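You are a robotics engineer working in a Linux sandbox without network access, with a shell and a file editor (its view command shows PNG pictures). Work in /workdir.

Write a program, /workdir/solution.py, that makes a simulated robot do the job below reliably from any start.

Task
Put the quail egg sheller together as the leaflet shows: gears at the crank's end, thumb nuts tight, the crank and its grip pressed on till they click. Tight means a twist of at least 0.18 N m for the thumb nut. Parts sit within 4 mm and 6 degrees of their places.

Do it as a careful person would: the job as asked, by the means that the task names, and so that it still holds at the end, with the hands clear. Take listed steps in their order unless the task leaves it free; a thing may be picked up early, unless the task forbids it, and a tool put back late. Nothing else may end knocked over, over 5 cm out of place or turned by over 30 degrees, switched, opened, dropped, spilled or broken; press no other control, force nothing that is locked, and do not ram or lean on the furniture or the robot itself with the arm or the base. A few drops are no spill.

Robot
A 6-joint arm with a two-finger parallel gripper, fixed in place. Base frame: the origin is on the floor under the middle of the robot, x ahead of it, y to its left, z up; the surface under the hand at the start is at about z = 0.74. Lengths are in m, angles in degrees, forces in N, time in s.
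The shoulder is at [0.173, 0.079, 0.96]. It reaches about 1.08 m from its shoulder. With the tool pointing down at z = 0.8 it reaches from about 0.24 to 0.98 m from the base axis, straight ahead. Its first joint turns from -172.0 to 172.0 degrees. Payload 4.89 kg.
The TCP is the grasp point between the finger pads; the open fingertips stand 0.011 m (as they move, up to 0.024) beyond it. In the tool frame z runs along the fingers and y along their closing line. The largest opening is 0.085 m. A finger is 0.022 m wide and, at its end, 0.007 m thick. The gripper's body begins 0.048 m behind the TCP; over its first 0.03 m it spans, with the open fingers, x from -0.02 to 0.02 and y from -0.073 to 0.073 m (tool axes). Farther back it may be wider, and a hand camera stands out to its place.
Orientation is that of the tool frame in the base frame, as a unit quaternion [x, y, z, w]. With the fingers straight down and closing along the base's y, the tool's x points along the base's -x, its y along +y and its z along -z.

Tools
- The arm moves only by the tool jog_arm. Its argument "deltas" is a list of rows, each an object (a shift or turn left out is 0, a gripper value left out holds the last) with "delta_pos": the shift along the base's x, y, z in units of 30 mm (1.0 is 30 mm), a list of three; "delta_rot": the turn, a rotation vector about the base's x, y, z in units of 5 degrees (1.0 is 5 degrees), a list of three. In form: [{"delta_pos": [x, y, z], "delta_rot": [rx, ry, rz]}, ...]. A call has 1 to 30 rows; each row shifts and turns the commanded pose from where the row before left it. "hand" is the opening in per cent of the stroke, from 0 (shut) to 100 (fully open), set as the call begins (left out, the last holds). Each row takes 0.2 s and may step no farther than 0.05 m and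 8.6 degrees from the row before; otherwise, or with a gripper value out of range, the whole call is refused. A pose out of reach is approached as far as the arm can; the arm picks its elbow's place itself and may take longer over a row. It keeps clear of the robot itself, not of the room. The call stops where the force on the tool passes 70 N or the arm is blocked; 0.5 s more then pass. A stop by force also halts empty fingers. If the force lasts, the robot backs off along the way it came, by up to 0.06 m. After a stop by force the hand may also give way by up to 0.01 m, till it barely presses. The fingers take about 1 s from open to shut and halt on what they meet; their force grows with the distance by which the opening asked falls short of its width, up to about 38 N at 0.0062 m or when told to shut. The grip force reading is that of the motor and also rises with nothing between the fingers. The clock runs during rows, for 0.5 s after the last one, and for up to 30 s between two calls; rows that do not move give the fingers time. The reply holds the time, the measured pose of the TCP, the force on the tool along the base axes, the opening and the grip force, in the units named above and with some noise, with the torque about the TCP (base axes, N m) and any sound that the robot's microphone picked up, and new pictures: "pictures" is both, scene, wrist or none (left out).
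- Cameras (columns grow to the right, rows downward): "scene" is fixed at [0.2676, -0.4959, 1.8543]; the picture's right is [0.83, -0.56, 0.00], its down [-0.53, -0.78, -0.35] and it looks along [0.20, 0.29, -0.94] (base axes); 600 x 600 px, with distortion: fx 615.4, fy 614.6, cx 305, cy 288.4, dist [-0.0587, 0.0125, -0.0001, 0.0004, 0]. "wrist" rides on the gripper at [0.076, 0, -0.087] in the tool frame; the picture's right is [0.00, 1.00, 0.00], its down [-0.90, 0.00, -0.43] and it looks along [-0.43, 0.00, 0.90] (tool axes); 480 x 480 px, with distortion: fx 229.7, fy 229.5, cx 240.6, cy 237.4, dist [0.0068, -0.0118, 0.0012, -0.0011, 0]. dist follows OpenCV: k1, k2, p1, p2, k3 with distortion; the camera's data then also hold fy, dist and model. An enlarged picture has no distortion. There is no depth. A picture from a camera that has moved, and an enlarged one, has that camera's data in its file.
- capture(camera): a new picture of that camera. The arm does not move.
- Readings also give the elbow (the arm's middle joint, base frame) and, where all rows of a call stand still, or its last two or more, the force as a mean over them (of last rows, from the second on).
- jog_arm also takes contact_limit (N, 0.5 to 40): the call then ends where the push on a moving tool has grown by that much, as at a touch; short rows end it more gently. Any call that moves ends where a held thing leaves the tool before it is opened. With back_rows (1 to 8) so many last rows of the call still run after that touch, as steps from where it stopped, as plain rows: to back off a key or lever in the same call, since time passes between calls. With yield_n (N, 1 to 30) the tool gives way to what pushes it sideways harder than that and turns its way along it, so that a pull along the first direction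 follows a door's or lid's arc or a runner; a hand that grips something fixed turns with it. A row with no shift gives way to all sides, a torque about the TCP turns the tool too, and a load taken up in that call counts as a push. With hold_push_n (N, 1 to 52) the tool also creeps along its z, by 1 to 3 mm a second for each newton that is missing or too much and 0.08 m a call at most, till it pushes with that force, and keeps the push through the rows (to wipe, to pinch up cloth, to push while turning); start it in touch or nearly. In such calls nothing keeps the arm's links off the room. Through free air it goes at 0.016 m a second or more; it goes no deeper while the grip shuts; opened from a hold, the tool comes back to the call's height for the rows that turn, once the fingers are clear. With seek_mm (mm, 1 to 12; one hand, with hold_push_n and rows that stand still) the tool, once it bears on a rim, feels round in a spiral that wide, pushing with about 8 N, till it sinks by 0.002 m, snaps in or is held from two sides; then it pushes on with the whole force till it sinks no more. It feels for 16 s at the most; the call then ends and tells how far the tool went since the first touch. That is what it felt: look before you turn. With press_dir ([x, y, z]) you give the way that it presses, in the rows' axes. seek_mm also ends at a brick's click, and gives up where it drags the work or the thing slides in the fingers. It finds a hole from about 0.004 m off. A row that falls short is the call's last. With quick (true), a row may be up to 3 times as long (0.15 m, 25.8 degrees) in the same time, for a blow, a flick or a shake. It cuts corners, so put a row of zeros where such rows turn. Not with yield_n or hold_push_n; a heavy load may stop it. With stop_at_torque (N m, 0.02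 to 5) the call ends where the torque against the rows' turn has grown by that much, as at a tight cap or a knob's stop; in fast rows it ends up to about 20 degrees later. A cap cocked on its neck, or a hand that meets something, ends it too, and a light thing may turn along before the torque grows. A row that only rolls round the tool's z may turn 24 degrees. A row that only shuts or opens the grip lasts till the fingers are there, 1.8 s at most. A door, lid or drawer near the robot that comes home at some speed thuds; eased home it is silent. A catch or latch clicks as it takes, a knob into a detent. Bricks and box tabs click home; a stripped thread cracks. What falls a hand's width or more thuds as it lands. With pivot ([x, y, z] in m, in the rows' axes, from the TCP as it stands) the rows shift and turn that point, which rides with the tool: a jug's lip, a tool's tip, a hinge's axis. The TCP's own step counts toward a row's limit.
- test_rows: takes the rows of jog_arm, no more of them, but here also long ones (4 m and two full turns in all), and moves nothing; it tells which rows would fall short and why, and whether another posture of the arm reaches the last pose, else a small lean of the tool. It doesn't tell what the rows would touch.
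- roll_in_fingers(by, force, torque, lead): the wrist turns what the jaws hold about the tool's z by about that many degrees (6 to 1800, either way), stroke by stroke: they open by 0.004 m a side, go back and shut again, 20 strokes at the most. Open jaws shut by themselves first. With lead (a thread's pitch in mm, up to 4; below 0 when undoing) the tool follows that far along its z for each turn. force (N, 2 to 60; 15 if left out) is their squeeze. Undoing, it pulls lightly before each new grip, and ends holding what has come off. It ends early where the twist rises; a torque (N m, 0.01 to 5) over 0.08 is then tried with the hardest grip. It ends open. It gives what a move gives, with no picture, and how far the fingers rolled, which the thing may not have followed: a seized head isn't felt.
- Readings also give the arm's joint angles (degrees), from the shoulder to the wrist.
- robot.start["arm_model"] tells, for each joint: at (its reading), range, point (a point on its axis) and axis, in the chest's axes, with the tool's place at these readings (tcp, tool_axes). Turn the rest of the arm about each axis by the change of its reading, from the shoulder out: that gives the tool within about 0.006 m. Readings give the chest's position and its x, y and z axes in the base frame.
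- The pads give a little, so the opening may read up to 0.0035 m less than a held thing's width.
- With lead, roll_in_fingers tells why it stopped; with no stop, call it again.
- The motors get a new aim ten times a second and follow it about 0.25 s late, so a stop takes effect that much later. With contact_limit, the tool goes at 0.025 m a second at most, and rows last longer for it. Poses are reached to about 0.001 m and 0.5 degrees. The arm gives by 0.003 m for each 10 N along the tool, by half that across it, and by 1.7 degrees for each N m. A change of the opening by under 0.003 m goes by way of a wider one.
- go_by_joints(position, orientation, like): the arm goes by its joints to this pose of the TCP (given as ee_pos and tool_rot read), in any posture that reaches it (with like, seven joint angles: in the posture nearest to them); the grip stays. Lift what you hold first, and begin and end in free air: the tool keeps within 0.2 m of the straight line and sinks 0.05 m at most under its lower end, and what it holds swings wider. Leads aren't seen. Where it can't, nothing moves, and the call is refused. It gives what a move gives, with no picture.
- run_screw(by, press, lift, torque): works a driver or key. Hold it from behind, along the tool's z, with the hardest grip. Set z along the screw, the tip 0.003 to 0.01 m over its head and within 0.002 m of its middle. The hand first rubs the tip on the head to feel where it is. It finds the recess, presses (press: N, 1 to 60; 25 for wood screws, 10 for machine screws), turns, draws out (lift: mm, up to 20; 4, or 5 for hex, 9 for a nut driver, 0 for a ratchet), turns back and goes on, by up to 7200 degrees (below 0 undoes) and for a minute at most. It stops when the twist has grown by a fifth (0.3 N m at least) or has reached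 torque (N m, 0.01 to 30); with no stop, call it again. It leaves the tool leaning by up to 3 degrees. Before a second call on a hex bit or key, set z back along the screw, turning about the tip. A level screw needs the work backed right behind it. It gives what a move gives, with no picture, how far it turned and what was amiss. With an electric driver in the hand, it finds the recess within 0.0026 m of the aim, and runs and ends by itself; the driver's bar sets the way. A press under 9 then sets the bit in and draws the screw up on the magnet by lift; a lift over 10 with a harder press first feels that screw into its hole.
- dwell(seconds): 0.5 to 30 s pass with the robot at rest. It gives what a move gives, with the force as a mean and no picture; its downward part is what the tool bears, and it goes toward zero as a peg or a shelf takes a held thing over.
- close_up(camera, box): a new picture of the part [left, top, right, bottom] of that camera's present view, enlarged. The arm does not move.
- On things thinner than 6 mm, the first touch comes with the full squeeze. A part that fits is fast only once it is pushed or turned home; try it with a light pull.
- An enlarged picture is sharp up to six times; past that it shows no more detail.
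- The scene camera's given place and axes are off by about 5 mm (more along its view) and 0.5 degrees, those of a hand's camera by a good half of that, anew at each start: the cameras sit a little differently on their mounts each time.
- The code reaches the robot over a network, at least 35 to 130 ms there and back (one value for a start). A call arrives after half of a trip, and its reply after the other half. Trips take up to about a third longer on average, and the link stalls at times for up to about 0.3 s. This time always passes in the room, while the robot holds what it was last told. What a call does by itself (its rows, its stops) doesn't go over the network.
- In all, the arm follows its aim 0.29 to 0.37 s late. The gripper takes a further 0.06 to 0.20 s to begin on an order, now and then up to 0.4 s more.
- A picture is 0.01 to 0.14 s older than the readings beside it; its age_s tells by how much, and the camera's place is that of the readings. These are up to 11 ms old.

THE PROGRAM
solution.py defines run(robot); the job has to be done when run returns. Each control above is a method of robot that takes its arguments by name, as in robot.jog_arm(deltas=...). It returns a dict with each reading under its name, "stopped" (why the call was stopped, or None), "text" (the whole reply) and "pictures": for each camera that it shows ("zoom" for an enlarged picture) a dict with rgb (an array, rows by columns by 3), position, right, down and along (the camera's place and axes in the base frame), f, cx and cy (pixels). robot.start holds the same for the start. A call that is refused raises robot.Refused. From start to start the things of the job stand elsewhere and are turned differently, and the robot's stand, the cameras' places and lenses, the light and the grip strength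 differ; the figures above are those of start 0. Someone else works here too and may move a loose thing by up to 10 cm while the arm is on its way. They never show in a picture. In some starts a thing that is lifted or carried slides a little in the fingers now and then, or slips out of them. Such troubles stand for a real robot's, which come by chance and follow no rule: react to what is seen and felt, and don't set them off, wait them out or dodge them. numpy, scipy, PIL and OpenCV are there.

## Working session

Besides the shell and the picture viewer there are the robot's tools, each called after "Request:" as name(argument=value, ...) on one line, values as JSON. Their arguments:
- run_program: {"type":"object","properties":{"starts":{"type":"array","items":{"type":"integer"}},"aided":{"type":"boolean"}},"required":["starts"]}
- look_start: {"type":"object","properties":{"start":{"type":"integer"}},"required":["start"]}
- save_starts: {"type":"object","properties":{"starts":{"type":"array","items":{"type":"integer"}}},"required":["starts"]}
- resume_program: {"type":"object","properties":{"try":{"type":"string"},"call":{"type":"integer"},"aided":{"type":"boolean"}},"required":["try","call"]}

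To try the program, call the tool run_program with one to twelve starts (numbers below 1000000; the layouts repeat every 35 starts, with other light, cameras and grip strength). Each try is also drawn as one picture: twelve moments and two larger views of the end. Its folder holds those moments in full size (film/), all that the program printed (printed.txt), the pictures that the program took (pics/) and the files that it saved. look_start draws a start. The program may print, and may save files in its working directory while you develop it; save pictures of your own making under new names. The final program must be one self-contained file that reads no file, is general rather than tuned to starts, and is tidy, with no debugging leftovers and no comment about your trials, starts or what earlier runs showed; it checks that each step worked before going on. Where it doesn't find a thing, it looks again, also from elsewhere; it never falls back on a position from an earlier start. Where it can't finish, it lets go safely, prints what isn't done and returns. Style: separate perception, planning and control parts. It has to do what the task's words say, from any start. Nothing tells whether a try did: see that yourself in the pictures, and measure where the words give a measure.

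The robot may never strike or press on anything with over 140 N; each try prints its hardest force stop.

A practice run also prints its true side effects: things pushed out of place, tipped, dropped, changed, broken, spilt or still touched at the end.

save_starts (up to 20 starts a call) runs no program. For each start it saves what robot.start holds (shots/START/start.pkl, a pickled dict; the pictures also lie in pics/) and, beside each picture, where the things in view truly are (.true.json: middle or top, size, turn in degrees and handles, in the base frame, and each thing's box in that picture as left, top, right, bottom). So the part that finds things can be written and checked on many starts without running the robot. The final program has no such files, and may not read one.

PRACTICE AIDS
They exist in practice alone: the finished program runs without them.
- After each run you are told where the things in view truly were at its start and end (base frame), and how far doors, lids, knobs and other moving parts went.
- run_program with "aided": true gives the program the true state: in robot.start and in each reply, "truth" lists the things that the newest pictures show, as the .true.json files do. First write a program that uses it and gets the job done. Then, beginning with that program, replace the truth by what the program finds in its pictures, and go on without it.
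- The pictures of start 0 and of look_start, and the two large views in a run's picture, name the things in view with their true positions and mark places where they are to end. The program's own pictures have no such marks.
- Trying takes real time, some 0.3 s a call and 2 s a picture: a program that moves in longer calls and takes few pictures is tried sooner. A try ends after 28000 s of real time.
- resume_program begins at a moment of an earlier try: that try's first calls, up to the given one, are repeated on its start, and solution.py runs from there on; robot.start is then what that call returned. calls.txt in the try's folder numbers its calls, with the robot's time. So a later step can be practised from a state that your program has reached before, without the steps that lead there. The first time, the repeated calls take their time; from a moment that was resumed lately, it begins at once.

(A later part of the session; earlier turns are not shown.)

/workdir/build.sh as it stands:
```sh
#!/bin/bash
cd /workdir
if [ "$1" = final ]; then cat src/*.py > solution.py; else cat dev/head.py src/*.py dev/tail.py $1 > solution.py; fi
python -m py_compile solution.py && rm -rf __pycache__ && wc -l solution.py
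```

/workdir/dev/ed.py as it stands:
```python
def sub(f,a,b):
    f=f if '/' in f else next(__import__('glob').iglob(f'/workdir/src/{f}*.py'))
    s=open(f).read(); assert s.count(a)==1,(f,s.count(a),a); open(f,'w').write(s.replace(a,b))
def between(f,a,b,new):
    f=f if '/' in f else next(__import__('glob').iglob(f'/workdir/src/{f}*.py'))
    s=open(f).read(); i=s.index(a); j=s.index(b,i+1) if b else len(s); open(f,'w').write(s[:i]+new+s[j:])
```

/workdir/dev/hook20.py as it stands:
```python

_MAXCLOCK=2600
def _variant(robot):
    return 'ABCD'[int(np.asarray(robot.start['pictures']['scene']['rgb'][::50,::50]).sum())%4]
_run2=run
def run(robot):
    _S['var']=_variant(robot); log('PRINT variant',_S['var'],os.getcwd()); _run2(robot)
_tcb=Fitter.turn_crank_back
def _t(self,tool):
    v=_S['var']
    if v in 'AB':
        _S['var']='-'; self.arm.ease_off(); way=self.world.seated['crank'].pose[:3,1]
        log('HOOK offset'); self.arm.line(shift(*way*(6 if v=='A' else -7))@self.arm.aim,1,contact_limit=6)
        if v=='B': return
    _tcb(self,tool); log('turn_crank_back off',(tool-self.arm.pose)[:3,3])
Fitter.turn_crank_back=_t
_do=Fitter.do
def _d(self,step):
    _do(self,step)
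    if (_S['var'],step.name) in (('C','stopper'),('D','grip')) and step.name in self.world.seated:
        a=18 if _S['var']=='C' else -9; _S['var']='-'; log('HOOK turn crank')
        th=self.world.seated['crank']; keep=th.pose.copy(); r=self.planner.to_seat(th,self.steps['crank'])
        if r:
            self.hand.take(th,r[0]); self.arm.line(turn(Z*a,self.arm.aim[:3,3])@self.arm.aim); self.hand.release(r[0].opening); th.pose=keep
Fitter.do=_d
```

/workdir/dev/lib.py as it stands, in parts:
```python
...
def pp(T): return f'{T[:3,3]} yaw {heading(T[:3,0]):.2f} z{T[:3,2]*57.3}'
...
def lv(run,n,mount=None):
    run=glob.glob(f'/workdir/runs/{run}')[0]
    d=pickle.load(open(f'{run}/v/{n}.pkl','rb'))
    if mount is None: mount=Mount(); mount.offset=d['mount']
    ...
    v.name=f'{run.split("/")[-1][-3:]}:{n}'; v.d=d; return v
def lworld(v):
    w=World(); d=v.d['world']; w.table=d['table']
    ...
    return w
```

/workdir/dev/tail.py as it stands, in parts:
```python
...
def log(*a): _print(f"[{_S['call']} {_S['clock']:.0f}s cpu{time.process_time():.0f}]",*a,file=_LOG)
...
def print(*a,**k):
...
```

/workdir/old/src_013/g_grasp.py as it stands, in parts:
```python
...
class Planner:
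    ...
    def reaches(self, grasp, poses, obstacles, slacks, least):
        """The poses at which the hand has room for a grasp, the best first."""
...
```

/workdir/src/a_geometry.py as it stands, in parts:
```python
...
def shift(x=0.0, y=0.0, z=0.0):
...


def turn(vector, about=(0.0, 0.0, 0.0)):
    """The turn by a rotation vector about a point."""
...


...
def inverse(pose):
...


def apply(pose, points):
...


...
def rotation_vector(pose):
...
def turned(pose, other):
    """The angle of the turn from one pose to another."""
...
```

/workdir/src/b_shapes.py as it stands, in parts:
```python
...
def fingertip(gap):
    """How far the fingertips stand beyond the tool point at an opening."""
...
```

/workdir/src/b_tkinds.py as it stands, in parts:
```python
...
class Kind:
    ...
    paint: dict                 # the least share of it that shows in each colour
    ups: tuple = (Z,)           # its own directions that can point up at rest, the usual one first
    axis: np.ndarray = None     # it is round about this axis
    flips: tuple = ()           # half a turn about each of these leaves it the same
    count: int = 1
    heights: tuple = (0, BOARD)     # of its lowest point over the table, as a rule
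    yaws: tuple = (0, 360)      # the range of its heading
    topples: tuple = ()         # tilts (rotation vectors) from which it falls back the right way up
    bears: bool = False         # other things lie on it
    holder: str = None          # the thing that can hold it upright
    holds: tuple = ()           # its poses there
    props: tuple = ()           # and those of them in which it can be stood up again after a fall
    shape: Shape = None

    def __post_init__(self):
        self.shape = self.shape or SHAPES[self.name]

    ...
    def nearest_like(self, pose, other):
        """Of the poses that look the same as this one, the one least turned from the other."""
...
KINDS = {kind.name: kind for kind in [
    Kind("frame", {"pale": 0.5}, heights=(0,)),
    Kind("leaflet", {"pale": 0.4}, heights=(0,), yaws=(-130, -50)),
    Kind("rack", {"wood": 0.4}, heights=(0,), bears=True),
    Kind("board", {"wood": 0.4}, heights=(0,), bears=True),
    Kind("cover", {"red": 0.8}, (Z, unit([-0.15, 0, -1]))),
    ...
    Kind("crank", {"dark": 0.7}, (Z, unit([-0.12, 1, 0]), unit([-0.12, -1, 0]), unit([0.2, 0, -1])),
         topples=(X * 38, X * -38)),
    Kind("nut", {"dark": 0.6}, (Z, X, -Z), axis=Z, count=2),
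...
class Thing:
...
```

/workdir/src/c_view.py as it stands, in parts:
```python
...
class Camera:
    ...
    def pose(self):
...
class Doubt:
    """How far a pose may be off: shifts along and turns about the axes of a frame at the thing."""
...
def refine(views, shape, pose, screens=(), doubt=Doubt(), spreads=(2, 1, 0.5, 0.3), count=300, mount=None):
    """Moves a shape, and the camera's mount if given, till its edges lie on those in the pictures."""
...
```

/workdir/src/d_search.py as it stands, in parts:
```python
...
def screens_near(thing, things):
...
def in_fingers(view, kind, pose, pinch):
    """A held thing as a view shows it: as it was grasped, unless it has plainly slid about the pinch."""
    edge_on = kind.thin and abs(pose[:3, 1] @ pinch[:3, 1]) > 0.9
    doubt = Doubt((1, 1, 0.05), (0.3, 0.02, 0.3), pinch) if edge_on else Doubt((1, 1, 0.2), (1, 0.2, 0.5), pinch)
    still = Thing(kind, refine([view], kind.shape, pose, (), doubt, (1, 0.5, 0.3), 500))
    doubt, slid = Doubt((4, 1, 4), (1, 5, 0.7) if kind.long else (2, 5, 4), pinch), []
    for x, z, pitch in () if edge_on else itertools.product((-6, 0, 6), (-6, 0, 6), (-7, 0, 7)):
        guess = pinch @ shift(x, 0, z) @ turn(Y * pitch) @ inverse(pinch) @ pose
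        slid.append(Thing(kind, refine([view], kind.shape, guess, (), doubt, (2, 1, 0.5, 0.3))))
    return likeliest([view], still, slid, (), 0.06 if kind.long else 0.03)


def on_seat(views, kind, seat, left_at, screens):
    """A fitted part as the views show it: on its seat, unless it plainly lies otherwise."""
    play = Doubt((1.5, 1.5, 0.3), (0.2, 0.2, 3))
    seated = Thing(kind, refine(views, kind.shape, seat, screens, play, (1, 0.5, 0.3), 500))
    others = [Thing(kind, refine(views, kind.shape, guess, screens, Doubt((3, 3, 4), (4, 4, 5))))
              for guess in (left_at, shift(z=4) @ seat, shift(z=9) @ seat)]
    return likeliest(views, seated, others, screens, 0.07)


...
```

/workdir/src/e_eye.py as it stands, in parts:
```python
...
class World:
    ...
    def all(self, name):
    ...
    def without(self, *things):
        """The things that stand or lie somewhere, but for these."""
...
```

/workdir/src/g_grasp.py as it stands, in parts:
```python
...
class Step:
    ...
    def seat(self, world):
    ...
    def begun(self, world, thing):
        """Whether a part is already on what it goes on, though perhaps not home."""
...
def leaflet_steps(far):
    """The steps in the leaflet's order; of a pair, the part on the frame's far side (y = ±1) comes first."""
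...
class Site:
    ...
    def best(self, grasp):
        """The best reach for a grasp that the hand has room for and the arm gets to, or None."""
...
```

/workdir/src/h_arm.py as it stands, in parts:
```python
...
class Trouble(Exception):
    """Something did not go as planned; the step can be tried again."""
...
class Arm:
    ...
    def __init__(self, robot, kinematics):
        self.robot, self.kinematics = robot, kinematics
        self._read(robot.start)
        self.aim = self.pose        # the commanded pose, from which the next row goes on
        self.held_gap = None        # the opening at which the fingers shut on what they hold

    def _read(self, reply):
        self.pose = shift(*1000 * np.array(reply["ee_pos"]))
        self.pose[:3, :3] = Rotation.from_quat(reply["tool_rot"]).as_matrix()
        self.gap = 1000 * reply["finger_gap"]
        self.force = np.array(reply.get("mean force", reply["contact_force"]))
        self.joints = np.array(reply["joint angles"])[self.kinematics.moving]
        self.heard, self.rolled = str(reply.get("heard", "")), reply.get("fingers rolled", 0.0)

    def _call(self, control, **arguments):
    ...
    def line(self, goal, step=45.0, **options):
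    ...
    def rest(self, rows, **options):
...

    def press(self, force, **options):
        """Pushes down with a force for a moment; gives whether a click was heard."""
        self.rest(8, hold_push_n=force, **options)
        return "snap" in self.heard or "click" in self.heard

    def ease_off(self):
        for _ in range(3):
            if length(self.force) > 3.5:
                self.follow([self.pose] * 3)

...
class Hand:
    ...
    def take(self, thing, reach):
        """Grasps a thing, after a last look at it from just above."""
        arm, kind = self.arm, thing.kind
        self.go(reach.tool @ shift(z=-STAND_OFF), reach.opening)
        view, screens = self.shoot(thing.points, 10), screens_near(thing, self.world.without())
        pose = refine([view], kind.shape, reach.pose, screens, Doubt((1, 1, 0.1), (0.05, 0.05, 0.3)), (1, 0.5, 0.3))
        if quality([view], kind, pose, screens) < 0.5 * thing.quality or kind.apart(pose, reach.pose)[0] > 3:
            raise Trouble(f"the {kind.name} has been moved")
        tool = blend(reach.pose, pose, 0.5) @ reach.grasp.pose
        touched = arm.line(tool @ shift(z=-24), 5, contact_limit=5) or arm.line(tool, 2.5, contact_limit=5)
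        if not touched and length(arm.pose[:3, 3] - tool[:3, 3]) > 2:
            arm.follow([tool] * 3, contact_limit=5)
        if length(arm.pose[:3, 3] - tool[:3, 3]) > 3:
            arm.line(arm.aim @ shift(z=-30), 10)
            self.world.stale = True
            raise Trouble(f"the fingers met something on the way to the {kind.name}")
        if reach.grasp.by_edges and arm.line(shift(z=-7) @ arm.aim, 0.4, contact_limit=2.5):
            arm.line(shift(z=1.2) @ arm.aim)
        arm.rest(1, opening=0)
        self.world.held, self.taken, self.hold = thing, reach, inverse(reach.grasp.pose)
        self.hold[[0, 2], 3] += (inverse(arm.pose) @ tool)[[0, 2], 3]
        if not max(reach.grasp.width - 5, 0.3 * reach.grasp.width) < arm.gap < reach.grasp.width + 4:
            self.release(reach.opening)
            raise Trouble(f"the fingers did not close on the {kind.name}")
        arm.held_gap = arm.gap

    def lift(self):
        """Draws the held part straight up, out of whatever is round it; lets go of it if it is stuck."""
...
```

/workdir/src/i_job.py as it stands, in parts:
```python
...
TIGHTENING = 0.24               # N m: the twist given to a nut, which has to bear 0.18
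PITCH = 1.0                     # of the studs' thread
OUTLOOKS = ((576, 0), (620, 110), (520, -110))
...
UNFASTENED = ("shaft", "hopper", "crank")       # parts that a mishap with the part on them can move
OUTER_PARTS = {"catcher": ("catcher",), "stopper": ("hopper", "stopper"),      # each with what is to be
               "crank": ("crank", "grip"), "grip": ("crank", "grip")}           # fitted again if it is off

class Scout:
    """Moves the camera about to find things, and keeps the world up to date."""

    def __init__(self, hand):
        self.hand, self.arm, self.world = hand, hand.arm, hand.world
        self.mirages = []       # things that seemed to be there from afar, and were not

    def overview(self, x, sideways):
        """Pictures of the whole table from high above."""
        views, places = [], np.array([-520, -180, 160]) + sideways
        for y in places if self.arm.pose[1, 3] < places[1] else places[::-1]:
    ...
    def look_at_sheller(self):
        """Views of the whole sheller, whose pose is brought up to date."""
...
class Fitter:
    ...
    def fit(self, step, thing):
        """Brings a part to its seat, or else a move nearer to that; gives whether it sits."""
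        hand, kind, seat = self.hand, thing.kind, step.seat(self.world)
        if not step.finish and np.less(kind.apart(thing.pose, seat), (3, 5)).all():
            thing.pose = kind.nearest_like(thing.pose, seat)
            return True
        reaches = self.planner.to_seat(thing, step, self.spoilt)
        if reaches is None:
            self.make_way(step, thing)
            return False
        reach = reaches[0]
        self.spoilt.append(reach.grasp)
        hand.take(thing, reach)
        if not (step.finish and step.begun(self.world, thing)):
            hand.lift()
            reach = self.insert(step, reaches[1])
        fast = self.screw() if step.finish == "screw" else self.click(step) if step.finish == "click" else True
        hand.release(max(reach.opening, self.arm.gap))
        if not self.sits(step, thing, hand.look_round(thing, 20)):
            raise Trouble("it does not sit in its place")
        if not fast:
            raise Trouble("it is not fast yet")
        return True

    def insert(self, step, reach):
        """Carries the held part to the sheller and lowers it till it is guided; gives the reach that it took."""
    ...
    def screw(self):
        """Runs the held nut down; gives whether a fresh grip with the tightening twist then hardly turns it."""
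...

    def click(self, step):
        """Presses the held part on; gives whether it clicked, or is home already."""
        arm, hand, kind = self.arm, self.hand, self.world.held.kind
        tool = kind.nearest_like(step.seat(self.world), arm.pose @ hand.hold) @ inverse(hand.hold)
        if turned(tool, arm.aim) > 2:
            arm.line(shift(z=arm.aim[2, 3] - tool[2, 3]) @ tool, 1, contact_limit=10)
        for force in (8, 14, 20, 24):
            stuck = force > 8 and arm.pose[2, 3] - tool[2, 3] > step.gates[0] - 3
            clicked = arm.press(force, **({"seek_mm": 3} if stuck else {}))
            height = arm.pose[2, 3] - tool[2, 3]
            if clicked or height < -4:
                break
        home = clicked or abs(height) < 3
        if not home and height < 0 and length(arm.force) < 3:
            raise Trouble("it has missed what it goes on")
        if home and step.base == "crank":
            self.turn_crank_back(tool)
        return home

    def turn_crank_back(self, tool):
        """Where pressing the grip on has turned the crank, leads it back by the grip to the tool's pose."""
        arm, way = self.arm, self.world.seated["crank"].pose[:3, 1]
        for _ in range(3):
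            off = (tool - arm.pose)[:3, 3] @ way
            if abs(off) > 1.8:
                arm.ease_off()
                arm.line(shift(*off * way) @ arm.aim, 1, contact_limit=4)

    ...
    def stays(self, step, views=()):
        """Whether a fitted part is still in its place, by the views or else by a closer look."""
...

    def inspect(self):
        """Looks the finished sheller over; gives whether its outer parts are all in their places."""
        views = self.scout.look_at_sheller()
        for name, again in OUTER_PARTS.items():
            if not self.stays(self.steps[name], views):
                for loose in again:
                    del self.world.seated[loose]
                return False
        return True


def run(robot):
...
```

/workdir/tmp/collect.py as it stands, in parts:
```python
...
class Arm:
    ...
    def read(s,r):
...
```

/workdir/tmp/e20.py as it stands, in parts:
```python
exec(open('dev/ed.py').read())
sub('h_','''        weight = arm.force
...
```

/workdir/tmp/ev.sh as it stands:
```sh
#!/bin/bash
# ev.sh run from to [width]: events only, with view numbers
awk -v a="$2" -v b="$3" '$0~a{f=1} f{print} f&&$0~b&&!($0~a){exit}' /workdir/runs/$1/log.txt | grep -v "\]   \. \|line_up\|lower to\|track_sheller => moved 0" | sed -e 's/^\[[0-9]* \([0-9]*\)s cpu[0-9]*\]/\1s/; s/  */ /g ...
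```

```bash
cd /workdir && for r in 180 185; do tmp/ev.sh 020_start$r "======== pan" "======== first" 170; done; grep -h "look_at_held => pan " runs/01[79]_*/log.txt runs/020_*/log.txt | sed -e 's/^\[[^]]*\] look_at_held => //; s/  */ /g; s/\[ /[/g' | cut -c1-100 | awk '{print}' | head -50
```

```text
v 120s do ======== pan
v27 128s study True pan q0.64 c[578.5 83.2 758.8] yaw 93.7 up[-0. 0. 57.3] true-est [0.5 0.8 0.2] tilt 0 yaw -86.0
v27 128s to_seat width 2 gcost 3.2 [550.6 81.4 783.2] lean[-0. 0.] yaw 94 open 12 rise 0 cost 2.5 -> [619. -247.9 786.7] lean[-0. -0.] yaw -96 open 14 rise 0 cost 2.5
v31 156s look_at_held pan q0.75 change [-1.8 -0.1 -2.7] r[-2.9 -0.3 0.1] true-est [0.9 1.4 -2.9] tilt 0 yaw 83.0
v31 156s PRINT pan: it cannot be fitted as it lies in the fingers
v31 159s put_down [550.6 81.4 783.2] lean[-0. 0.] yaw 94 open 12 rise 0 cost 2.5
v32 167s look_at_held pan q0.79 change [1.6 -0.4 6.9] r[-0.3 3.2 -0.2] true-est [-1.2 0.5 4.1] tilt 3 yaw -86.0
v32 179s lower True pan calls 3 off [0.6 0.9 1.9]
v35 190s track_sheller moved 1.0 frame q0.61 c[594. -223.5 799.9] yaw -96.2 up[0. 0. 57.3] true-est [-0. 1.5 -2.9] tilt 0 yaw -96.0
v41 205s study True pan q0.64 c[576.8 84.7 758.8] yaw 94.0 up[-0. -0. 57.3] true-est [0.2 0.3 0.2] tilt 0 yaw -86.0
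v41 205s to_seat width 2 gcost 3.2 [548.8 82.7 783.2] lean[-0. -0.] yaw -86 open 12 rise 0 cost 2.9 -> [563.7 -242.1 786.8] lean[-0. -0.] yaw -96 open 14 rise 0 cost 2.5
v45 229s look_at_held pan q0.68 change [0.3 -0.9 0.9] r[1.7 -0. -0.2] true-est [0.6 -0.2 0.4] tilt 0 yaw -96.0
v45 244s lower True pan calls 3 off [-0.1 0.3 0.6]
v48 255s sits True pan q0.64 off [-0.2 -0.5 0.3] r[-0.1 -0.1 -0.1] true-est [0.5 0.5 0.2] tilt 0 yaw -96.0
v48 255s do ======== first roller
v 112s do ======== pan
v26 119s study True pan q0.67 c[679. 186.2 758.8] yaw -95.2 up[0. -0. 57.3] true-est [1. -0.2 0.2] tilt 0 yaw -95.0
v26 119s to_seat width 2 gcost 3.2 [651.1 188.7 783.2] lean[-0. 0.] yaw 85 open 12 rise 0 cost 2.4 -> [736. -134.3 787.] lean[-0. -0.] yaw -88 open 14 rise 0 cost 2.5
v30 146s look_at_held pan q0.76 change [-0. -0.2 -2.7] r[-3. -2.2 0.1] true-est [0.2 -0.4 -2.7] tilt 0 yaw 92.0
v30 146s PRINT pan: it cannot be fitted as it lies in the fingers
v30 149s put_down [651.1 188.7 783.2] lean[-0. 0.] yaw 85 open 12 rise 0 cost 2.4
v31 156s look_at_held pan q0.77 change [0.3 0.9 2.7] r[-1.2 3.3 0.] true-est [-0.4 -0.2 0.3] tilt 3 yaw -95.0
v31 205s lower True pan calls 29 off [0.4 0.8 2.8]
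v40 230s study True pan q0.68 c[678.5 188.2 758.9] yaw 85.6 up[0. 0. 57.3] true-est [0.5 -1.2 0.1] tilt 0 yaw -94.0
v40 230s to_seat width 2 gcost 3.2 [650.6 190.4 783.2] lean[0. 0.] yaw -94 open 12 rise 0 cost 2.8 -> [680. -136. 787.] lean[-0. -0.] yaw -88 open 14 rise 0 cost 2.5
v44 254s look_at_held pan q0.75 change [0.1 -0.9 0.6] r[1.2 0. 0.] true-est [0.2 -1.1 0.8] tilt 0 yaw -88.0
v44 269s lower True pan calls 3 off [-0.2 -0.5 0.3]
v47 279s sits True pan q0.70 off [0. -1.2 -0.7] r[-0.2 -0.3 -0.2] true-est [1.3 -1. 1.1] tilt 0 yaw -88.0
v47 279s do ======== first roller
pan q0.74 change [0.7 -0.1 0.3] r[-2.7 2.3 0.3] true-est [1.1 -0.9 -0.6] tilt 1 yaw 101.0
pan q0.71 change [0.9 0. 0.3] r[-1.6 1.6 0.1] true-est [1.1 -0.8 -0.5] tilt 1 yaw 98.0
pan q0.70 change [1.2 0.2 -4.9] r[-1.6 -2.3 0.1] true-est [0.3 0.2 -5.5] tilt 0 yaw 93.0
pan q0.74 change [0.5 0.2 6.2] r[-1.3 3.1 -0. ] true-est [-0.4 1.1 1.3] tilt 2 yaw -94.0
pan q0.78 change [0.1 -0.5 0.9] r[1.9 -0. -0. ] true-est [-0. -0.9 1. ] tilt 0 yaw -88.0
pan q0.77 change [-0.2 -0. 0.8] r[-1.3 -0.1 0. ] true-est [0.1 0.7 0.8] tilt 1 yaw -178.0
pan q0.69 change [0.1 0.3 0.9] r[-1.8 -0.1 0. ] true-est [-0.1 0.6 1.2] tilt 1 yaw 154.0
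pan q0.76 change [-0.1 0.4 0.8] r[-1.4 0.1 0.1] true-est [0.3 0.1 0.6] tilt 1 yaw 91.0
pan q0.79 change [0.6 0.7 0.4] r[-0.9 -0.1 -0.2] true-est [0.1 -0.6 0.5] tilt 0 yaw -164.0
pan q0.73 change [0.3 0.2 0.4] r[-1.1 0.2 0.2] true-est [0.2 1. 0.3] tilt 1 yaw 90.0
pan q0.68 change [0.1 -0.1 8.5] r[-2.1 -0.1 -0. ] true-est [0.3 1.6 1.8] tilt 3 yaw -179.0
pan q0.71 change [0.9 -0.2 7.3] r[-2.3 -0.1 -0.1] true-est [0.6 0.3 1.8] tilt 2 yaw 168.0
pan q0.72 change [-0.5 0.4 0.3] r[-0.7 0.1 0.3] true-est [-0. -0.2 -0.5] tilt 1 yaw 89.0
pan q0.81 change [1. 0.8 0.5] r[-1.1 -0.1 0. ] true-est [1.4 0.3 0.3] tilt 1 yaw -165.0
pan q0.68 change [-0.4 0.2 -0.6] r[1.2 -0. 0. ] true-est [0.2 0.7 -0.1] tilt 1 yaw 89.0
pan q0.73 change [0.6 0.9 -0.4] r[-1.5 -0. -0. ] true-est [1. -1. -0.8] tilt 0 yaw 43.0
pan q0.70 change [-0.1 -0.1 0.1] r[-0.5 0.1 0.2] true-est [0.4 0.9 0.2] tilt 1 yaw 87.0
pan q0.71 change [0.6 -0.4 -0.8] r[1.7 -0.1 0.2] true-est [0.5 -0.4 -0.9] tilt 1 yaw 91.0
pan q0.68 change [-0.5 -0.3 0.9] r[1.8 0. 0. ] true-est [-0.1 0.3 1. ] tilt 1 yaw -12.0
pan q0.82 change [0.5 -0.9 0.6] r[1.4 0.1 0.1] true-est [0.5 -0.6 1. ] tilt 0 yaw -91.0
pan q0.74 change [0.5 -0.5 0.7] r[-1.5 0.1 0.1] true-est [0.6 -0.4 0.7] tilt 1 yaw 101.0
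pan q0.73 change [0.2 -0.5 1.2] r[2.4 0.1 0.2] true-est [-0. 0.6 1.5] tilt 0 yaw -87.0
pan q0.71 change [0.4 -0.1 1.3] r[2.4 -0.1 0.2] true-est [-0.5 -0.8 0.6] tilt 1 yaw -87.0
pan q0.74 change [0.5 0.2 0.5] r[-0.9 0.1 0.1] true-est [0.8 1. 1.3] tilt 0 yaw -165.0
pan q0.71 change [-0.2 0.2 -3.2] r[-0.3 -2.4 -0. ] true-est [0.4 0.6 -3. ] tilt 0 yaw 91.0
pan q0.74 change [-0.2 0.5 1.2] r[-2.6 0.1 0.1] true-est [-0.1 -0.3 -2.2] tilt 2 yaw -89.0
pan q0.69 change [0.2 -0.3 0.1] r[-0.4 0.1 -0. ] true-est [-0.1 -0.6 -1.8] tilt 3 yaw -90.0
pan q0.82 change [0.4 -1.2 0.3] r[0.9 0.1 0. ] true-est [0.4 -1.1 0.9] tilt 0 yaw -89.0
pan q0.72 change [0.4 -0.8 -0.3] r[1.1 0. -0.1] true-est [0.7 -0.1 -0.1] tilt 0 yaw 89.0
pan q0.68 change [-0.1 0. -0.9] r[1.8 -0. -0.1] true-est [0.7 -0.2 -0.4] tilt 0 yaw 89.0
pan q0.69 change [-0. -0.6 0.5] r[-1.1 -0.1 0.1] true-est [0.8 -0.6 0.4] tilt 0 yaw 89.0
pan q0.75 change [-1.8 -0.1 -2.7] r[-2.9 -0.3 0.1] true-est [0.9 1.4 -2.9] tilt 0 yaw 83.0
pan q0.79 change [1.6 -0.4 6.9] r[-0.3 3.2 -0.2] true-est [-1.2 0.5 4.1] tilt 3 yaw -86.0
pan q0.68 change [0.3 -0.9 0.9] r[1.7 -0. -0.2] true-est [0.6 -0.2 0.4] tilt 0 yaw -96.0
pan q0.75 change [0.3 0.1 0.9] r[-1.7 -0. 0.1] true-est [-0.1 0.2 0.1] tilt 0 yaw 174.0
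pan q0.82 change [-0.7 1. 1. ] r[-1.4 0.6 0.4] true-est [-0.5 -0.4 0.7] tilt 1 yaw 96.0
pan q0.76 change [-0. -0.2 -2.7] r[-3. -2.2 0.1] true-est [0.2 -0.4 -2.7] tilt 0 yaw 92.0
pan q0.77 change [0.3 0.9 2.7] r[-1.2 3.3 0. ] true-est [-0.4 -0.2 0.3] tilt 3 yaw -95.0
pan q0.75 change [0.1 -0.9 0.6] r[1.2 0. 0. ] true-est [0.2 -1.1 0.8] tilt 0 yaw -88.0
pan q0.74 change [0. 0.2 0.7] r[-1.4 -0. 0.1] true-est [-0.2 0.1 0.9] tilt 0 yaw 160.0
pan q0.71 change [0.1 0.3 1.1] r[-2.2 0.1 0.1] true-est [-0.7 0.6 1.3] tilt 1 yaw -97.0
pan q0.74 change [-0.4 -0.6 0.7] r[1.7 0.1 0. ] true-est [0.2 0. 1.4] tilt 0 yaw -91.0
pan q0.67 change [-0.7 -0.2 -0.2] r[0.5 -0.1 0.1] true-est [0.8 1.2 -0.8] tilt 1 yaw 92.0
pan q0.73 change [0.4 0.6 -2.7] r[0.5 -2.3 0.3] true-est [-0.2 0.2 -3.1] tilt 1 yaw 90.0
pan q0.70 change [-0.6 -0. 0.5] r[-1.4 0. 0. ] true-est [0.2 1. -0. ] tilt 1 yaw 95.0
```

```bash
cd /workdir && grep -h "heard: snap\|heard: click" runs/0*/log.txt | grep -o "{[^}]*}" | sort | uniq -c; grep -h "heard" runs/01[4-9]*/log.txt runs/020*/log.txt | grep -o "heard: [a-z, ]*" | sort | uniq -c; cat dev/lib.py | cut -c1-200 | head -40
```

```text
      1 {"joints allow a turn about the tool's z of": [200.0, -150.0], 'heard': 'snap'}
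      1 {'hold_push_n': 10}
      3 {'hold_push_n': 14, 'seek_mm': 3}
      2 {'hold_push_n': 14}
    107 {'hold_push_n': 8}
      1 heard: pop, pop
    109 heard: snap
      3 heard: snap 
      5 heard: thud
      3 heard: thud 
      1 heard: thud, thud
      1 heard: thud, thud, thud
import glob,pickle,sys,os,json,time
for _f in sorted(glob.glob('/workdir/src/*.py')): exec(compile(open(_f).read(),_f,'exec'))
np.set_printoptions(precision=2,suppress=True,linewidth=160)
def loadv(f,mount,screens=()):
    v=View(list(pickle.load(open(f,'rb'))['pictures'].values())[0],mount,screens); v.name=os.path.basename(f)[:-4]; return v
def draw(v,items,scale=1.0,crop=None,count=500):
    im=np.ascontiguousarray(v.rgb[:,:,::-1].astype(np.uint8)); o=np.zeros(2); s=scale
    if crop is not None:
        P=v.project(apply(items[0][1],items[0][0].corners)); c=(P.min(0)+P.max(0))/2; h=(P.max(0)-P.min(0)).max()*0.6+4; o=c-h; s=crop/(2*h); size=(crop,crop)
    else: size=(int(im.shape[1]*s),int(im.shape[0]*s))
    im=cv2.warpAffine(im,np.array([[s,0,-o[0]*s],[0,s,-o[1]*s]]),size,flags=cv2.INTER_CUBIC)
    for k,(sh,T) in enumerate(items):
        for p in (v.project(apply(T,outline(v,sh,T,(),count)[0]))-o)*s:
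            x,y=int(round(p[0])),int(round(p[1]))
            if 0<=x<size[0] and 0<=y<size[1]: im[y,x]=(0,255,0)
    im=np.ascontiguousarray(im[::-1,::-1]); cv2.putText(im,getattr(v,'name',''),(3,14),0,0.45,(0,255,255),1)
    return im
def sheet(ims,W=1900,out='/workdir/tmp/m.png'):
    x=y=h=mx=0; C=np.zeros((6000,W,3),np.uint8)
    for im in ims:
        if x+im.shape[1]>W: x=0;y+=h+2;h=0
        C[y:y+im.shape[0],x:x+im.shape[1]]=im; x+=im.shape[1]+2; h=max(h,im.shape[0]); mx=max(mx,x)
    cv2.imwrite(out,C[:y+h,:mx])
def pp(T): return f'{T[:3,3]} yaw {heading(T[:3,0]):.2f} z{T[:3,2]*57.3}'
def fitdims(build,params,free,groups,stages=(1,.5,.3,.3),crease=32,verbose=True,zprior=None):
    """joint fit of shared dims and one pose per group. groups: list of [views,T,doubt6]"""
    params=dict(params); n=len(free); T0=[g[1].copy() for g in groups]
    for sp in stages:
        tri=np.concatenate(build(**params)); sh=Shape(tri,crease=crease)
        dtri=[(np.concatenate(build(**{**params,k:params[k]+0.01}))-tri)/0.01 for k in free]
        E=np.concatenate([tri[:,[0,1]],tri[:,[1,2]],tri[:,[2,0]]]); dE=[np.concatenate([d[:,[0,1]],d[:,[1,2]],d[:,[2,0]]]) for d in dtri]
        TR=[traces_of(g[0],sh,g[1],(),sp,400) for g in groups]
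        for t in sum(TR,[]):
            d=E[:,1]-E[:,0]; s=np.clip(np.einsum('pek,ek->pe',t.points[:,None]-E[:,0],d)/np.maximum((d*d).sum(1),1e-9),0,1)
            e=length(E[:,0]+s[...,None]*d-t.points[:,None]).argmin(1); s=s[np.arange(len(e)),e][:,None]
            t.D=np.array([q[e,0]*(1-s)+q[e,1]*s for q in dE]).reshape(len(free),len(e),3)
        for it in range(10):
            N=n+6*len(groups); H=np.eye(N)*1e-1; gr=np.zeros(N); W=[]
            for k,(g,traces) in enumerate(zip(groups,TR)):
                idx=np.r_[0:n,n+6*k:n+6*k+6]; T=g[1]
```

```bash
cd /workdir && python - <<'EOF'
exec(open('dev/ed.py').read())
between('i_','    def click(self','    def turn_crank_back','''    def click(self, step):
        """Presses the held part on; gives whether it clicked, or is home already."""
        arm, hand, kind = self.arm, self.hand, self.world.held.kind
        tool, height = kind.nearest_like(step.seat(self.world), arm.pose @ hand.hold) @ inverse(hand.hold), 0.0
        if turned(tool, arm.aim) > 2:
            arm.line(shift(z=arm.aim[2, 3] - tool[2, 3]) @ tool, 1, contact_limit=10)
        for force in (8, 14, 14, SLIDING):
            arm.rest(8, hold_push_n=force, **({"seek_mm": 3} if height > step.gates[0] - 3 else {}))
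            height = arm.pose[2, 3] - tool[2, 3] if force < SLIDING else height
            if arm.clicked or height < -4:
                break
        home = arm.clicked or abs(height) < 3
        if home and step.base == "crank":
            self.turn_crank_back(tool)
        return home

''')
sub('i_','''        hand.take(thing, reach)
        if not (step.finish and step.begun(self.world, thing)):
            hand.lift()
            reach = self.insert(step, reaches[1])
        fast = self.screw() if step.finish == "screw" else self.click(step) if step.finish == "click" else True
''','''        hand.take(thing, reach)
        if not begun:
            hand.lift()
            reach = self.insert(step, reaches[1])
        fast = self.screw() if step.finish == "screw" else self.click(step) if step.finish == "click" else True
        if step.finish == "click" and not (fast or begun):
            raise Trouble("it does not click on")
''')
sub('i_','''        reach = reaches[0]
        self.spoilt''','''        reach, begun = reaches[0], step.finish and step.begun(self.world, thing)
        self.spoilt''')
sub('i_','''PITCH = 1.0 ''','''SLIDING = 20                    # N: under this push the fingers begin to slide down what they hold
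PITCH = 1.0 ''')
between('h_','    def press(self','    def ease_off','')
sub('h_','''        self.heard, self.rolled = str(reply.get("heard", "")), reply.get("fingers rolled", 0.0)
''','''        self.rolled = reply.get("fingers rolled", 0.0)
        self.clicked |= any(sound in str(reply.get("heard")) for sound in ("snap", "click"))
''')
sub('h_','''        self.robot, self.kinematics = robot, kinematics
''','''        self.robot, self.kinematics = robot, kinematics
        self.clicked = False        # whether a click was heard since the fingers last took something
''')
sub('h_','''        arm.held_gap = arm.gap
''','''        arm.held_gap, arm.clicked = arm.gap, False
''')
sub('d_','''    others = [Thing(kind, refine(views, kind.shape, guess, screens, Doubt((3, 3, 4), (4, 4, 5))))
              for guess in (left_at, shift(z=4) @ seat, shift(z=9) @ seat)]
''','''    swung = [seat @ turn(Z * yaw) for yaw in range(12, 360, 12) if kind.swivels]
    others = [Thing(kind, refine(views, kind.shape, guess, screens, Doubt((3, 3, 4), (4, 4, 5))))
              for guess in (left_at, shift(z=4) @ seat, shift(z=9) @ seat, *swung)]
''')
sub('b_t','''    bears: bool = False ''','''    swivels: bool = False       # it turns freely on its seat
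    bears: bool = False ''')
sub('b_t','''         topples=(X * 38, X * -38)),''','''         topples=(X * 38, X * -38), swivels=True),''')
EOF
grep -n "heard" src/*.py; grep -n "def lv" -A12 dev/lib.py | cut -c1-220; tmp/ev.sh 020_start179 "======== grip" "END" 110 | grep "sits.*crank"; tmp/ev.sh 020_start187 "======== grip" "END" 110 | grep "sits.*crank"; for r in 138 189 191 181 186; do tmp/ev.sh 020_start$r "======== crank" "END" 110 | grep "sits.*crank"; done
```

```text
src/h_arm.py:20:        self.clicked = False        # whether a click was heard since the fingers last took something
src/h_arm.py:32:        self.clicked |= any(sound in str(reply.get("heard")) for sound in ("snap", "click"))
59:def lv(run,n,mount=None):
60-    run=glob.glob(f'/workdir/runs/{run}')[0]
61-    d=pickle.load(open(f'{run}/v/{n}.pkl','rb'))
62-    if mount is None: mount=Mount(); mount.offset=d['mount']
63-    R=d['reported']; v=View(dict(rgb=cv2.imdecode(d['rgb'],1)[:,:,::-1].copy(),right=R[:3,0],along=R[:3,2],position=R[:3,3]/1000,f=d['f'],cx=d['middle'][0],cy=d['middle'][1]),mount,[s.astype(float) for s in d['screens
64-    v.name=f'{run.split("/")[-1][-3:]}:{n}'; v.d=d; return v
65-def lworld(v):
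66-    w=World(); d=v.d['world']; w.table=d['table']
67-    for k,pose,q,seat,held in d['things']:
68-        t=Thing(KINDS[k],pose.copy(),q); w.things.append(t)
69-        if seat: w.seated[seat]=t
70-        if held: w.held=t; t.pose=v.d['tool']@v.d['hold']
71-    return w
v199 1429s sits True crank q0.45 off [0.6 0.8 0.7] r[-0.2 0.2 0.3] true-est [-5. -1.1 0.1] tilt 1 yaw 108.0
v229 1580s sits True crank q0.44 off [0.4 1.1 0.8] r[-0.1 0.2 -0.1] true-est [-5.2 -0.9 0.] tilt 1 yaw 109.0
v271 1809s sits True crank q0.44 off [0.3 1. 0.8] r[-0.1 0.1 0.2] true-est [-5.1 -0.9 0.] tilt 1 yaw 109.0
v296 1876s sits True crank q0.44 off [0.4 1.1 0.9] r[-0.2 0.2 0.3] true-est [-5. -1. -0.1] tilt 1 yaw 109.0
v321 1944s sits True crank q0.43 off [0.4 0.9 0.5] r[-0.2 0.2 0.6] true-est [-5. -1. 0.3] tilt 1 yaw 109.0
v346 2011s sits True crank q0.44 off [0.5 1. 0.7] r[-0.2 0.2 -0.7] true-est [-5.4 -1. 0.1] tilt 1 yaw 109.0
v371 2074s sits True crank q0.43 off [0.4 1. 0.9] r[-0.2 0.2 0.3] true-est [-4.9 -0.9 -0.2] tilt 1 yaw 109.0
v396 2141s sits True crank q0.45 off [0.3 1.1 0.7] r[-0.2 0.2 -0.] true-est [-5.1 -1. 0.1] tilt 1 yaw 109.0
v219 1442s sits True crank q0.37 off [1.1 1.2 0.8] r[-0.1 0.2 0.3] true-est [5.6 0.2 -1.2] tilt 1 yaw -78.0
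v144 1228s sits True crank q0.83 off [1.2 0.4 0.4] r[-0. 0.3 -0.1] true-est [-0.8 -0.1 0.] tilt 1 yaw -91.0
v171 1356s sits False crank q0.57 off [2.1 -0.1 -0.2] r[-0.1 -0.1 -8.4] true-est [0.1 0.5 0.6] tilt 1 yaw -100
v174 1367s sits False crank q0.72 off [1.6 0.1 0.5] r[-0.1 0.2 -8.9] true-est [-0. 0. -0.] tilt 1 yaw -100.0
v181 1414s sits True crank q0.85 off [1.3 0.5 0.7] r[-0. 0.2 0.4] true-est [-0. -0. -0.2] tilt 1 yaw -91.0
v194 1476s sits True crank q0.60 off [1.6 -0.1 0.2] r[0. -0. 1.5] true-est [0.3 0.2 0.3] tilt 1 yaw -89.0
v143 1144s sits True crank q0.81 off [0.1 0.2 -0.3] r[0.1 0.2 0.1] true-est [-0.4 -0.4 0.2] tilt 0 yaw -88.0
v170 1279s sits False crank q0.56 off [0.4 0.1 -0.1] r[-0.1 -0.2 -8.2] true-est [-0.4 0.6 -0.1] tilt 0 yaw -96
v173 1289s sits False crank q0.74 off [0.5 0.3 0.5] r[0. 0. -8.5] true-est [-0.6 0.6 -0.6] tilt 0 yaw -96.0
v180 1335s sits True crank q0.82 off [0.6 0.7 0.] r[-0. 0. 0.3] true-est [-0.4 -0.2 -0.2] tilt 0 yaw -88.0
v193 1396s sits True crank q0.54 off [0.5 0.3 0.1] r[0.1 -0.1 -0.4] true-est [-0.1 -0. -0.3] tilt 0 yaw -88.0
v143 1206s sits True crank q0.83 off [0.5 -0.9 0.6] r[0.2 0.2 -0.1] true-est [0.1 -0.2 -0.2] tilt 1 yaw -90.0
v170 1343s sits True crank q0.56 off [1.3 -1.3 0.5] r[0. -0.1 -1.2] true-est [-2.3 0.5 -0.1] tilt 1 yaw -99.0
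v180 1403s sits True crank q0.72 off [0.6 -0.3 0.3] r[-0. 0. -0.3] true-est [-0.6 -0.2 0.1] tilt 0 yaw -90.0
v193 1466s sits True crank q0.58 off [1.3 -0.9 0.4] r[0.1 -0. 3.3] true-est [0.1 -0.7 0.1] tilt 1 yaw -87.0
v144 1156s sits True crank q0.83 off [0.4 0.2 0.6] r[0. 0.1 -0.2] true-est [-0.1 0.3 -0.] tilt 0 yaw -6.0
v170 1281s sits True crank q0.62 off [0.6 -0.4 0.4] r[0.1 -0.1 2.2] true-est [-0.4 0.2 0.2] tilt 0 yaw -2.0
v144 1116s sits True crank q0.80 off [1.2 0.1 0.2] r[0.1 -0.1 -0.3] true-est [-0.9 0.1 0.2] tilt 0 yaw -20.0
v170 1241s sits True crank q0.66 off [1.3 -0.6 0.3] r[0. -0.1 1.7] true-est [-0.2 0.3 0.2] tilt 1 yaw -18.0
```

```bash
cd /workdir && python - <<'EOF'
exec(open('dev/ed.py').read())
between('i_','OUTER_PARTS = ','\n\nclass Scout','')
between('i_','    def inspect(self','\n\ndef run','''    def inspect(self):
        """Looks the finished sheller over; gives whether its outer parts are all in their places."""
        world, views = self.world, self.scout.look_at_sheller()
        world.seated["crank"].pose = self.steps["crank"].seat(world)        # the grip shows if it is turned
        for step in (self.steps[name] for name in ("catcher", "stopper", "grip")):
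            if not self.stays(step, views):
                for name in {step.name, step.base} - {"frame"}:
                    del world.seated[name]
                return False
        return True
''')
sub('i_','if abs(off) > 1.8:','if abs(off) > 1.3:')
EOF
cat > tmp/t20.py <<'EOF'
exec(open('dev/lib.py').read())
for run,n in (('020_start179',199),('020_start187',219),('020_start138',144)):
    vs=[lv(run,k) for k in (n-2,n-1,n)]; w=lworld(vs[-1]); st={s.name:s for s in leaflet_steps(1)}['crank']; th=w.all('crank')[0]; t=time.time()
    s=on_seat(vs,th.kind,st.seat(w),th.pose,screens_near(th,w.without())); print(run,s.quality,pp(inverse(st.seat(w))@s.pose),time.time()-t)
import re
_l=likeliest
def likeliest(views,e,o,s,b):
    r=_l(views,e,o,s,b); best=max(o,key=lambda t:t.quality); T=inverse(v.d['tool']); k=e.kind
    d=apply(T@best.pose,k.shape.centre)-apply(v.d['hold'],k.shape.centre)
    print(v.name,k.name,f'still {e.quality:.2f} slid {best.quality:.2f}',d.round(1),rotation_vector(T@best.pose@inverse(v.d['hold'])).round(1),'| was',line); return r
for f in sorted(glob.glob('runs/01[4-9]*/log.txt')+glob.glob('runs/020*/log.txt')):
    n=None
    for l in open(f):
        m=re.search(r'take => view (\d+)',l)
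        if m: n=int(m[1])
        m=re.search(r'look_at_held => (\w+) q\S+ change \[([^\]]*)\] r\[([^\]]*)\] true-est (.*)',l)
        if m and (abs(float(m[2].split()[2]))>2 or abs(float(m[3].split()[1]))>1.5) and KINDS[m[1]].long:
            try: v=lv(f.split('/')[1],n)
            except Exception as e: continue
            line=m[4]; in_fingers(v,KINDS[m[1]],v.d['tool']@v.d['hold'],v.d['tool']@shift(z=fingertip(v.d['gap'])-6))
EOF
python tmp/t20.py
```

```text
020_start179 0.8539078905776422 [0.49 0.7  0.85] yaw 18.98 z[ 0.92  0.78 57.29] 4.055983066558838
020_start187 0.8053516217771742 [1.   1.06 1.1 ] yaw 20.35 z[ 0.73  1.05 57.29] 4.321735143661499
020_start138 0.8326555146416326 [1.24 0.4  0.41] yaw -0.12 z[ 0.3  0.  57.3] 3.878133535385132
t12:90 cover still 0.51 slid 0.82 [ 0.3 -0.2  4.5] [0.  4.4 0.1] | was [ 0.3 -0.4 -0.8] tilt 5 yaw -98.0
rt2:41 roller still 0.57 slid 0.68 [0.6 0.1 1.5] [-0.   1.9 -0.1] | was [-0.2  0.7  1.5] tilt 11 yaw -89.0
t20:33 pan still 0.60 slid 0.74 [-0.3  0.1  5.5] [ 1.9 -0.1 -0. ] | was [0.7 0.1 1.5] tilt 0 yaw -88.0
t21:37 pan still 0.61 slid 0.69 [ 0.   0.3 12.1] [ 3.1 -1.9 -0.5] | was [ 2.  -0.3  5.3] tilt 4 yaw 89.0
t21:47 pan still 0.58 slid 0.72 [ 0.  -0.4  2.5] [-0.4  1.1 -0.3] | was [ 0.9 -0.1  2.4] tilt 5 yaw 88.0
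t34:30 pan still 0.64 slid 0.74 [ 0.1 -0.9  2.5] [1.6 0.3 0.2] | was [ 0.6 -0.6 -0.5] tilt 0 yaw 89.0
t17:31 pan still 0.72 slid 0.75 [-1.1 -0.5  0.5] [-1.9  2.6  0.1] | was [ 1.4 -0.1 -0.2] tilt 1 yaw 95.0
t21:37 pan still 0.63 slid 0.74 [ 0.6 -0.2  1.7] [-1.3  3.6  0.3] | was [ 0.3 -0.9  2. ] tilt 0 yaw 88.0
t21:47 roller still 0.55 slid 0.62 [ 1.2 -0.   1.9] [0.  1.9 0.1] | was [ 0.  -0.1  2.1] tilt 15 yaw -92.0
t34:30 pan still 0.54 slid 0.69 [ 1.  -0.9  5.5] [1.6 0.5 0. ] | was [ 0.7 -1.  -0.5] tilt 0 yaw 89.0
t34:157 shaft still 0.40 slid 0.74 [-4.7 -1.6  7.4] [ 1.4 -8.2 -0.8] | was [-0.6  0.3 -0.1] tilt 9 yaw 150.0
rt7:109 spiral still 0.50 slid 0.59 [0.4 0.  3.4] [ 0.1 -1.1 -0.1] | was [-0.1 -0.2 -0.6] tilt 22 yaw -91.0
rt7:139 cover still 0.50 slid 0.80 [0.2 0.  3.5] [ 0.2  3.2 -0. ] | was [ 0.1 -0.   0.4] tilt 3 yaw -91.0
rt7:185 shaft still 0.30 slid 0.76 [ 0.2 -0.4  8.7] [0.4 0.1 0. ] | was [ 0.4 -0.1 -0.1] tilt 1 yaw -66.0
t14:30 pan still 0.66 slid 0.74 [-1.4 -0.2  0.5] [-1.8  2.2  0.1] | was [0.7 1.  0.7] tilt 1 yaw 92.0
rt6:51 roller still 0.49 slid 0.74 [-1.   1.1  3.4] [-0.2 -0.6  0.1] | was [-0.  -1.7  0.6] tilt 41 yaw -6.0
t15:153 pan still 0.66 slid 0.72 [0.7 0.1 1. ] [-0.5  1.1  0.4] | was [ 1.1 -0.9 -0.6] tilt 1 yaw 101.0
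t19:39 pan still 0.64 slid 0.71 [ 0.9  0.  -0.8] [-1.6  0.5  0.1] | was [ 1.1 -0.8 -0.5] tilt 1 yaw 98.0
t22:38 pan still 0.62 slid 0.69 [ 1.2  0.2 -5.2] [-1.8 -2.6  0.1] | was [ 0.3  0.2 -5.5] tilt 0 yaw 93.0
t22:39 pan still 0.65 slid 0.75 [0.5 0.2 6.2] [-1.3  3.1 -0. ] | was [-0.4  1.1  1.3] tilt 2 yaw -94.0
t22:111 pane still 0.72 slid 0.78 [9.8 0.3 8.2] [ 0.1 -0.5  0.2] | was [ 1.7 -0.5 12. ] tilt 90 yaw 176.0
t26:80 pane still 0.69 slid 0.76 [ 9.1  0.2 14.2] [-0.  -0.8 -0. ] | was [ 1.9  0.1 16.5] tilt 90 yaw -174.0
t31:44 pan still 0.53 slid 0.67 [ 0.1 -0.   8.5] [-2. -0. -0.] | was [0.3 1.6 1.8] tilt 3 yaw -179.0
t31:154 shaft still 0.48 slid 0.85 [ 6.  -0.9  4.8] [0.2 9.1 0.1] | was [-0.9  1.3 -2.5] tilt 9 yaw -1.0
t32:31 pan still 0.59 slid 0.71 [ 0.9 -0.2  7.2] [-2.4 -0.2 -0.1] | was [0.6 0.3 1.8] tilt 2 yaw 168.0
rt8:127 cover still 0.57 slid 0.84 [0.9 0.5 2.4] [-0.3  2.4 -0. ] | was [ 1.3 -0.1 -0.9] tilt 3 yaw 15.0
155:90 cover still 0.51 slid 0.85 [-0.1 -0.3  4.2] [0.2 3.8 0.1] | was [ 0.2 -0.4 -1. ] tilt 4 yaw -79.0
165:91 cover still 0.57 slid 0.85 [ 0.2 -0.   2.9] [-0.2  3.  -0.1] | was [ 0.3 -0.3 -0.9] tilt 3 yaw 15.0
168:31 pan still 0.64 slid 0.71 [-0.3  0.2 -3.4] [-0.3 -0.8 -0.1] | was [ 0.4  0.6 -3. ] tilt 0 yaw 91.0
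180:31 pan still 0.69 slid 0.76 [-1.9 -0.1 -2.7] [-3.1 -0.4  0.1] | was [ 0.9  1.4 -2.9] tilt 0 yaw 83.0
180:32 pan still 0.62 slid 0.79 [ 1.6 -0.4  6.9] [-0.3  3.1 -0.2] | was [-1.2  0.5  4.1] tilt 3 yaw -86.0
185:30 pan still 0.65 slid 0.74 [-0.  -0.2 -2.7] [-3.4 -1.9  0.2] | was [ 0.2 -0.4 -2.7] tilt 0 yaw 92.0
185:31 pan still 0.62 slid 0.76 [0.2 0.9 2.7] [-1.1  3.2  0. ] | was [-0.4 -0.2  0.3] tilt 3 yaw -95.0
186:41 roller still 0.60 slid 0.71 [ 0.1 -0.3  1.5] [ 0.  -2.8 -0. ] | was [ 0.5 -0.1 -0.4] tilt 3 yaw -19.0
191:30 pan still 0.65 slid 0.73 [ 0.4  0.6 -2.8] [ 0.5 -2.4  0.3] | was [-0.2  0.2 -3.1] tilt 1 yaw 90.0
192:91 cover still 0.34 slid 0.78 [ 0.2 -0.1  9.2] [0.1 8.5 0.1] | was [ 0.4 -0.7 -0.4] tilt 9 yaw -85.0
```

```bash
cd /workdir && python - <<'EOF'
exec(open('dev/ed.py').read())
sub('d_','0.06 if kind.long else 0.03','0.095 if kind.long else 0.03')
s=open('dev/hook20.py').read().replace("'ABCD'[","'CBCC'[")
open('dev/hook20.py','w').write(s)
EOF
./build.sh dev/hook20.py; awk 'length>120' src/*.py; for s in 2 4 5; do timeout 180 python dev/mock.py $s 0.1; grep -h "BUG\|PRINT\|HOOK\|turn_crank" /tmp/mock/log.txt | cut -c1-150; done; sed -n '/^class Fitter/,$p' src/i_job.py | sed -n 1,75p
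```

```text
2354 solution.py
[0 0s cpu1] PRINT variant C /tmp/mock
[495 659s cpu23] HOOK turn crank
[525 700s cpu24] turn_crank_back off [0. 0. 0.]
[545 718s cpu25] PRINT The sheller is put together.
[0 0s cpu1] PRINT variant C /tmp/mock
[123 164s cpu4] PRINT first roller: it has slipped out of the fingers
[175 234s cpu9] PRINT second roller: it does not sit in its place
[532 725s cpu28] PRINT stopper: it has slipped out of the fingers
[550 740s cpu29] HOOK turn crank
[580 784s cpu31] turn_crank_back off [0. 0. 0.]
[600 803s cpu32] PRINT The sheller is put together.
[0 0s cpu1] PRINT variant B /tmp/mock
[74 98s cpu3] PRINT pan: it has slipped out of the fingers
[141 164s cpu5] PRINT pan: it has slipped out of the fingers
[200 243s cpu11] PRINT second roller: it has slipped out of the fingers
[347 453s cpu18] PRINT cover: it has slipped out of the fingers
[584 726s cpu30] PRINT grip: it has slipped out of the fingers
[609 752s cpu31] HOOK offset
[630 773s cpu33] PRINT The sheller is put together.
class Fitter:
    """Puts the parts in their places, one step after the other."""

    def __init__(self, hand, scout, steps):
        self.hand, self.scout, self.steps = hand, scout, {step.name: step for step in steps}
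        self.arm, self.world, self.planner = hand.arm, hand.world, hand.planner
        self.spoilt = []        # the grasps already tried in this step
        self.shifted = []       # and the neighbours already moved out of the way

    def assemble(self):
        """Fits the parts in their order, going back to any that is seen to have left its place."""
        for _ in range(len(self.steps) + 8):
            step = next((step for name, step in self.steps.items() if name not in self.world.seated), None)
            if step:
                self.do(step)
            elif self.inspect():
                return
        raise Trouble("the parts do not stay in their places")

    def do(self, step):
        """Fits one part, trying again after whatever goes wrong, unless what it goes on has come off."""
        self.spoilt, self.shifted, troubles, troubled = [], [], [], False
        for _ in range(12):
            try:
                if troubled:
                    self.scout.look_in_seat(step, self.scout.look_at_sheller())
                thing = self.scout.find(step)
                if troubled and step.base in UNFASTENED and not step.begun(self.world, thing):
                    if not self.stays(self.steps[step.base]):
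                        del self.world.seated[step.base]
                        return
                troubled = False
                if self.fit(step, thing):
                    self.world.seated[step.name] = thing
                    return
            except TROUBLES as trouble:
                print(f"{step.name}: {trouble}")
                self.hand.let_go()
                self.world.stale |= troubles.count(str(trouble)) > 1
                troubles, troubled = troubles + [str(trouble)], True
        raise Trouble(f"the {step.name} could not be fitted")

    def fit(self, step, thing):
        """Brings a part to its seat, or else a move nearer to that; gives whether it sits."""
        hand, kind, seat = self.hand, thing.kind, step.seat(self.world)
        if not step.finish and np.less(kind.apart(thing.pose, seat), (3, 5)).all():
            thing.pose = kind.nearest_like(thing.pose, seat)
            return True
        reaches = self.planner.to_seat(thing, step, self.spoilt)
        if reaches is None:
            self.make_way(step, thing)
            return False
        reach, begun = reaches[0], step.finish and step.begun(self.world, thing)
        self.spoilt.append(reach.grasp)
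        hand.take(thing, reach)
        if not begun:
            hand.lift()
            reach = self.insert(step, reaches[1])
        fast = self.screw() if step.finish == "screw" else self.click(step) if step.finish == "click" else True
        if step.finish == "click" and not (fast or begun):
            raise Trouble("it does not click on")
        hand.release(max(reach.opening, self.arm.gap))
        if not self.sits(step, thing, hand.look_round(thing, 20)):
            raise Trouble("it does not sit in its place")
        if not fast:
            raise Trouble("it is not fast yet")
        return True

    def insert(self, step, reach):
        """Carries the held part to the sheller and lowers it till it is guided; gives the reach that it took."""
        hand, world, held = self.hand, self.world, self.world.held
        for _ in range(4):
            sheller = world.sheller()
            above = sheller.points[:, 2].max() + 12 - apply(reach.tool, hand.body())[:, 2].min()
            poses = self.planner.side_views(shift(z=above) @ reach.tool, hand.body(), hand.screens(), sheller)
```

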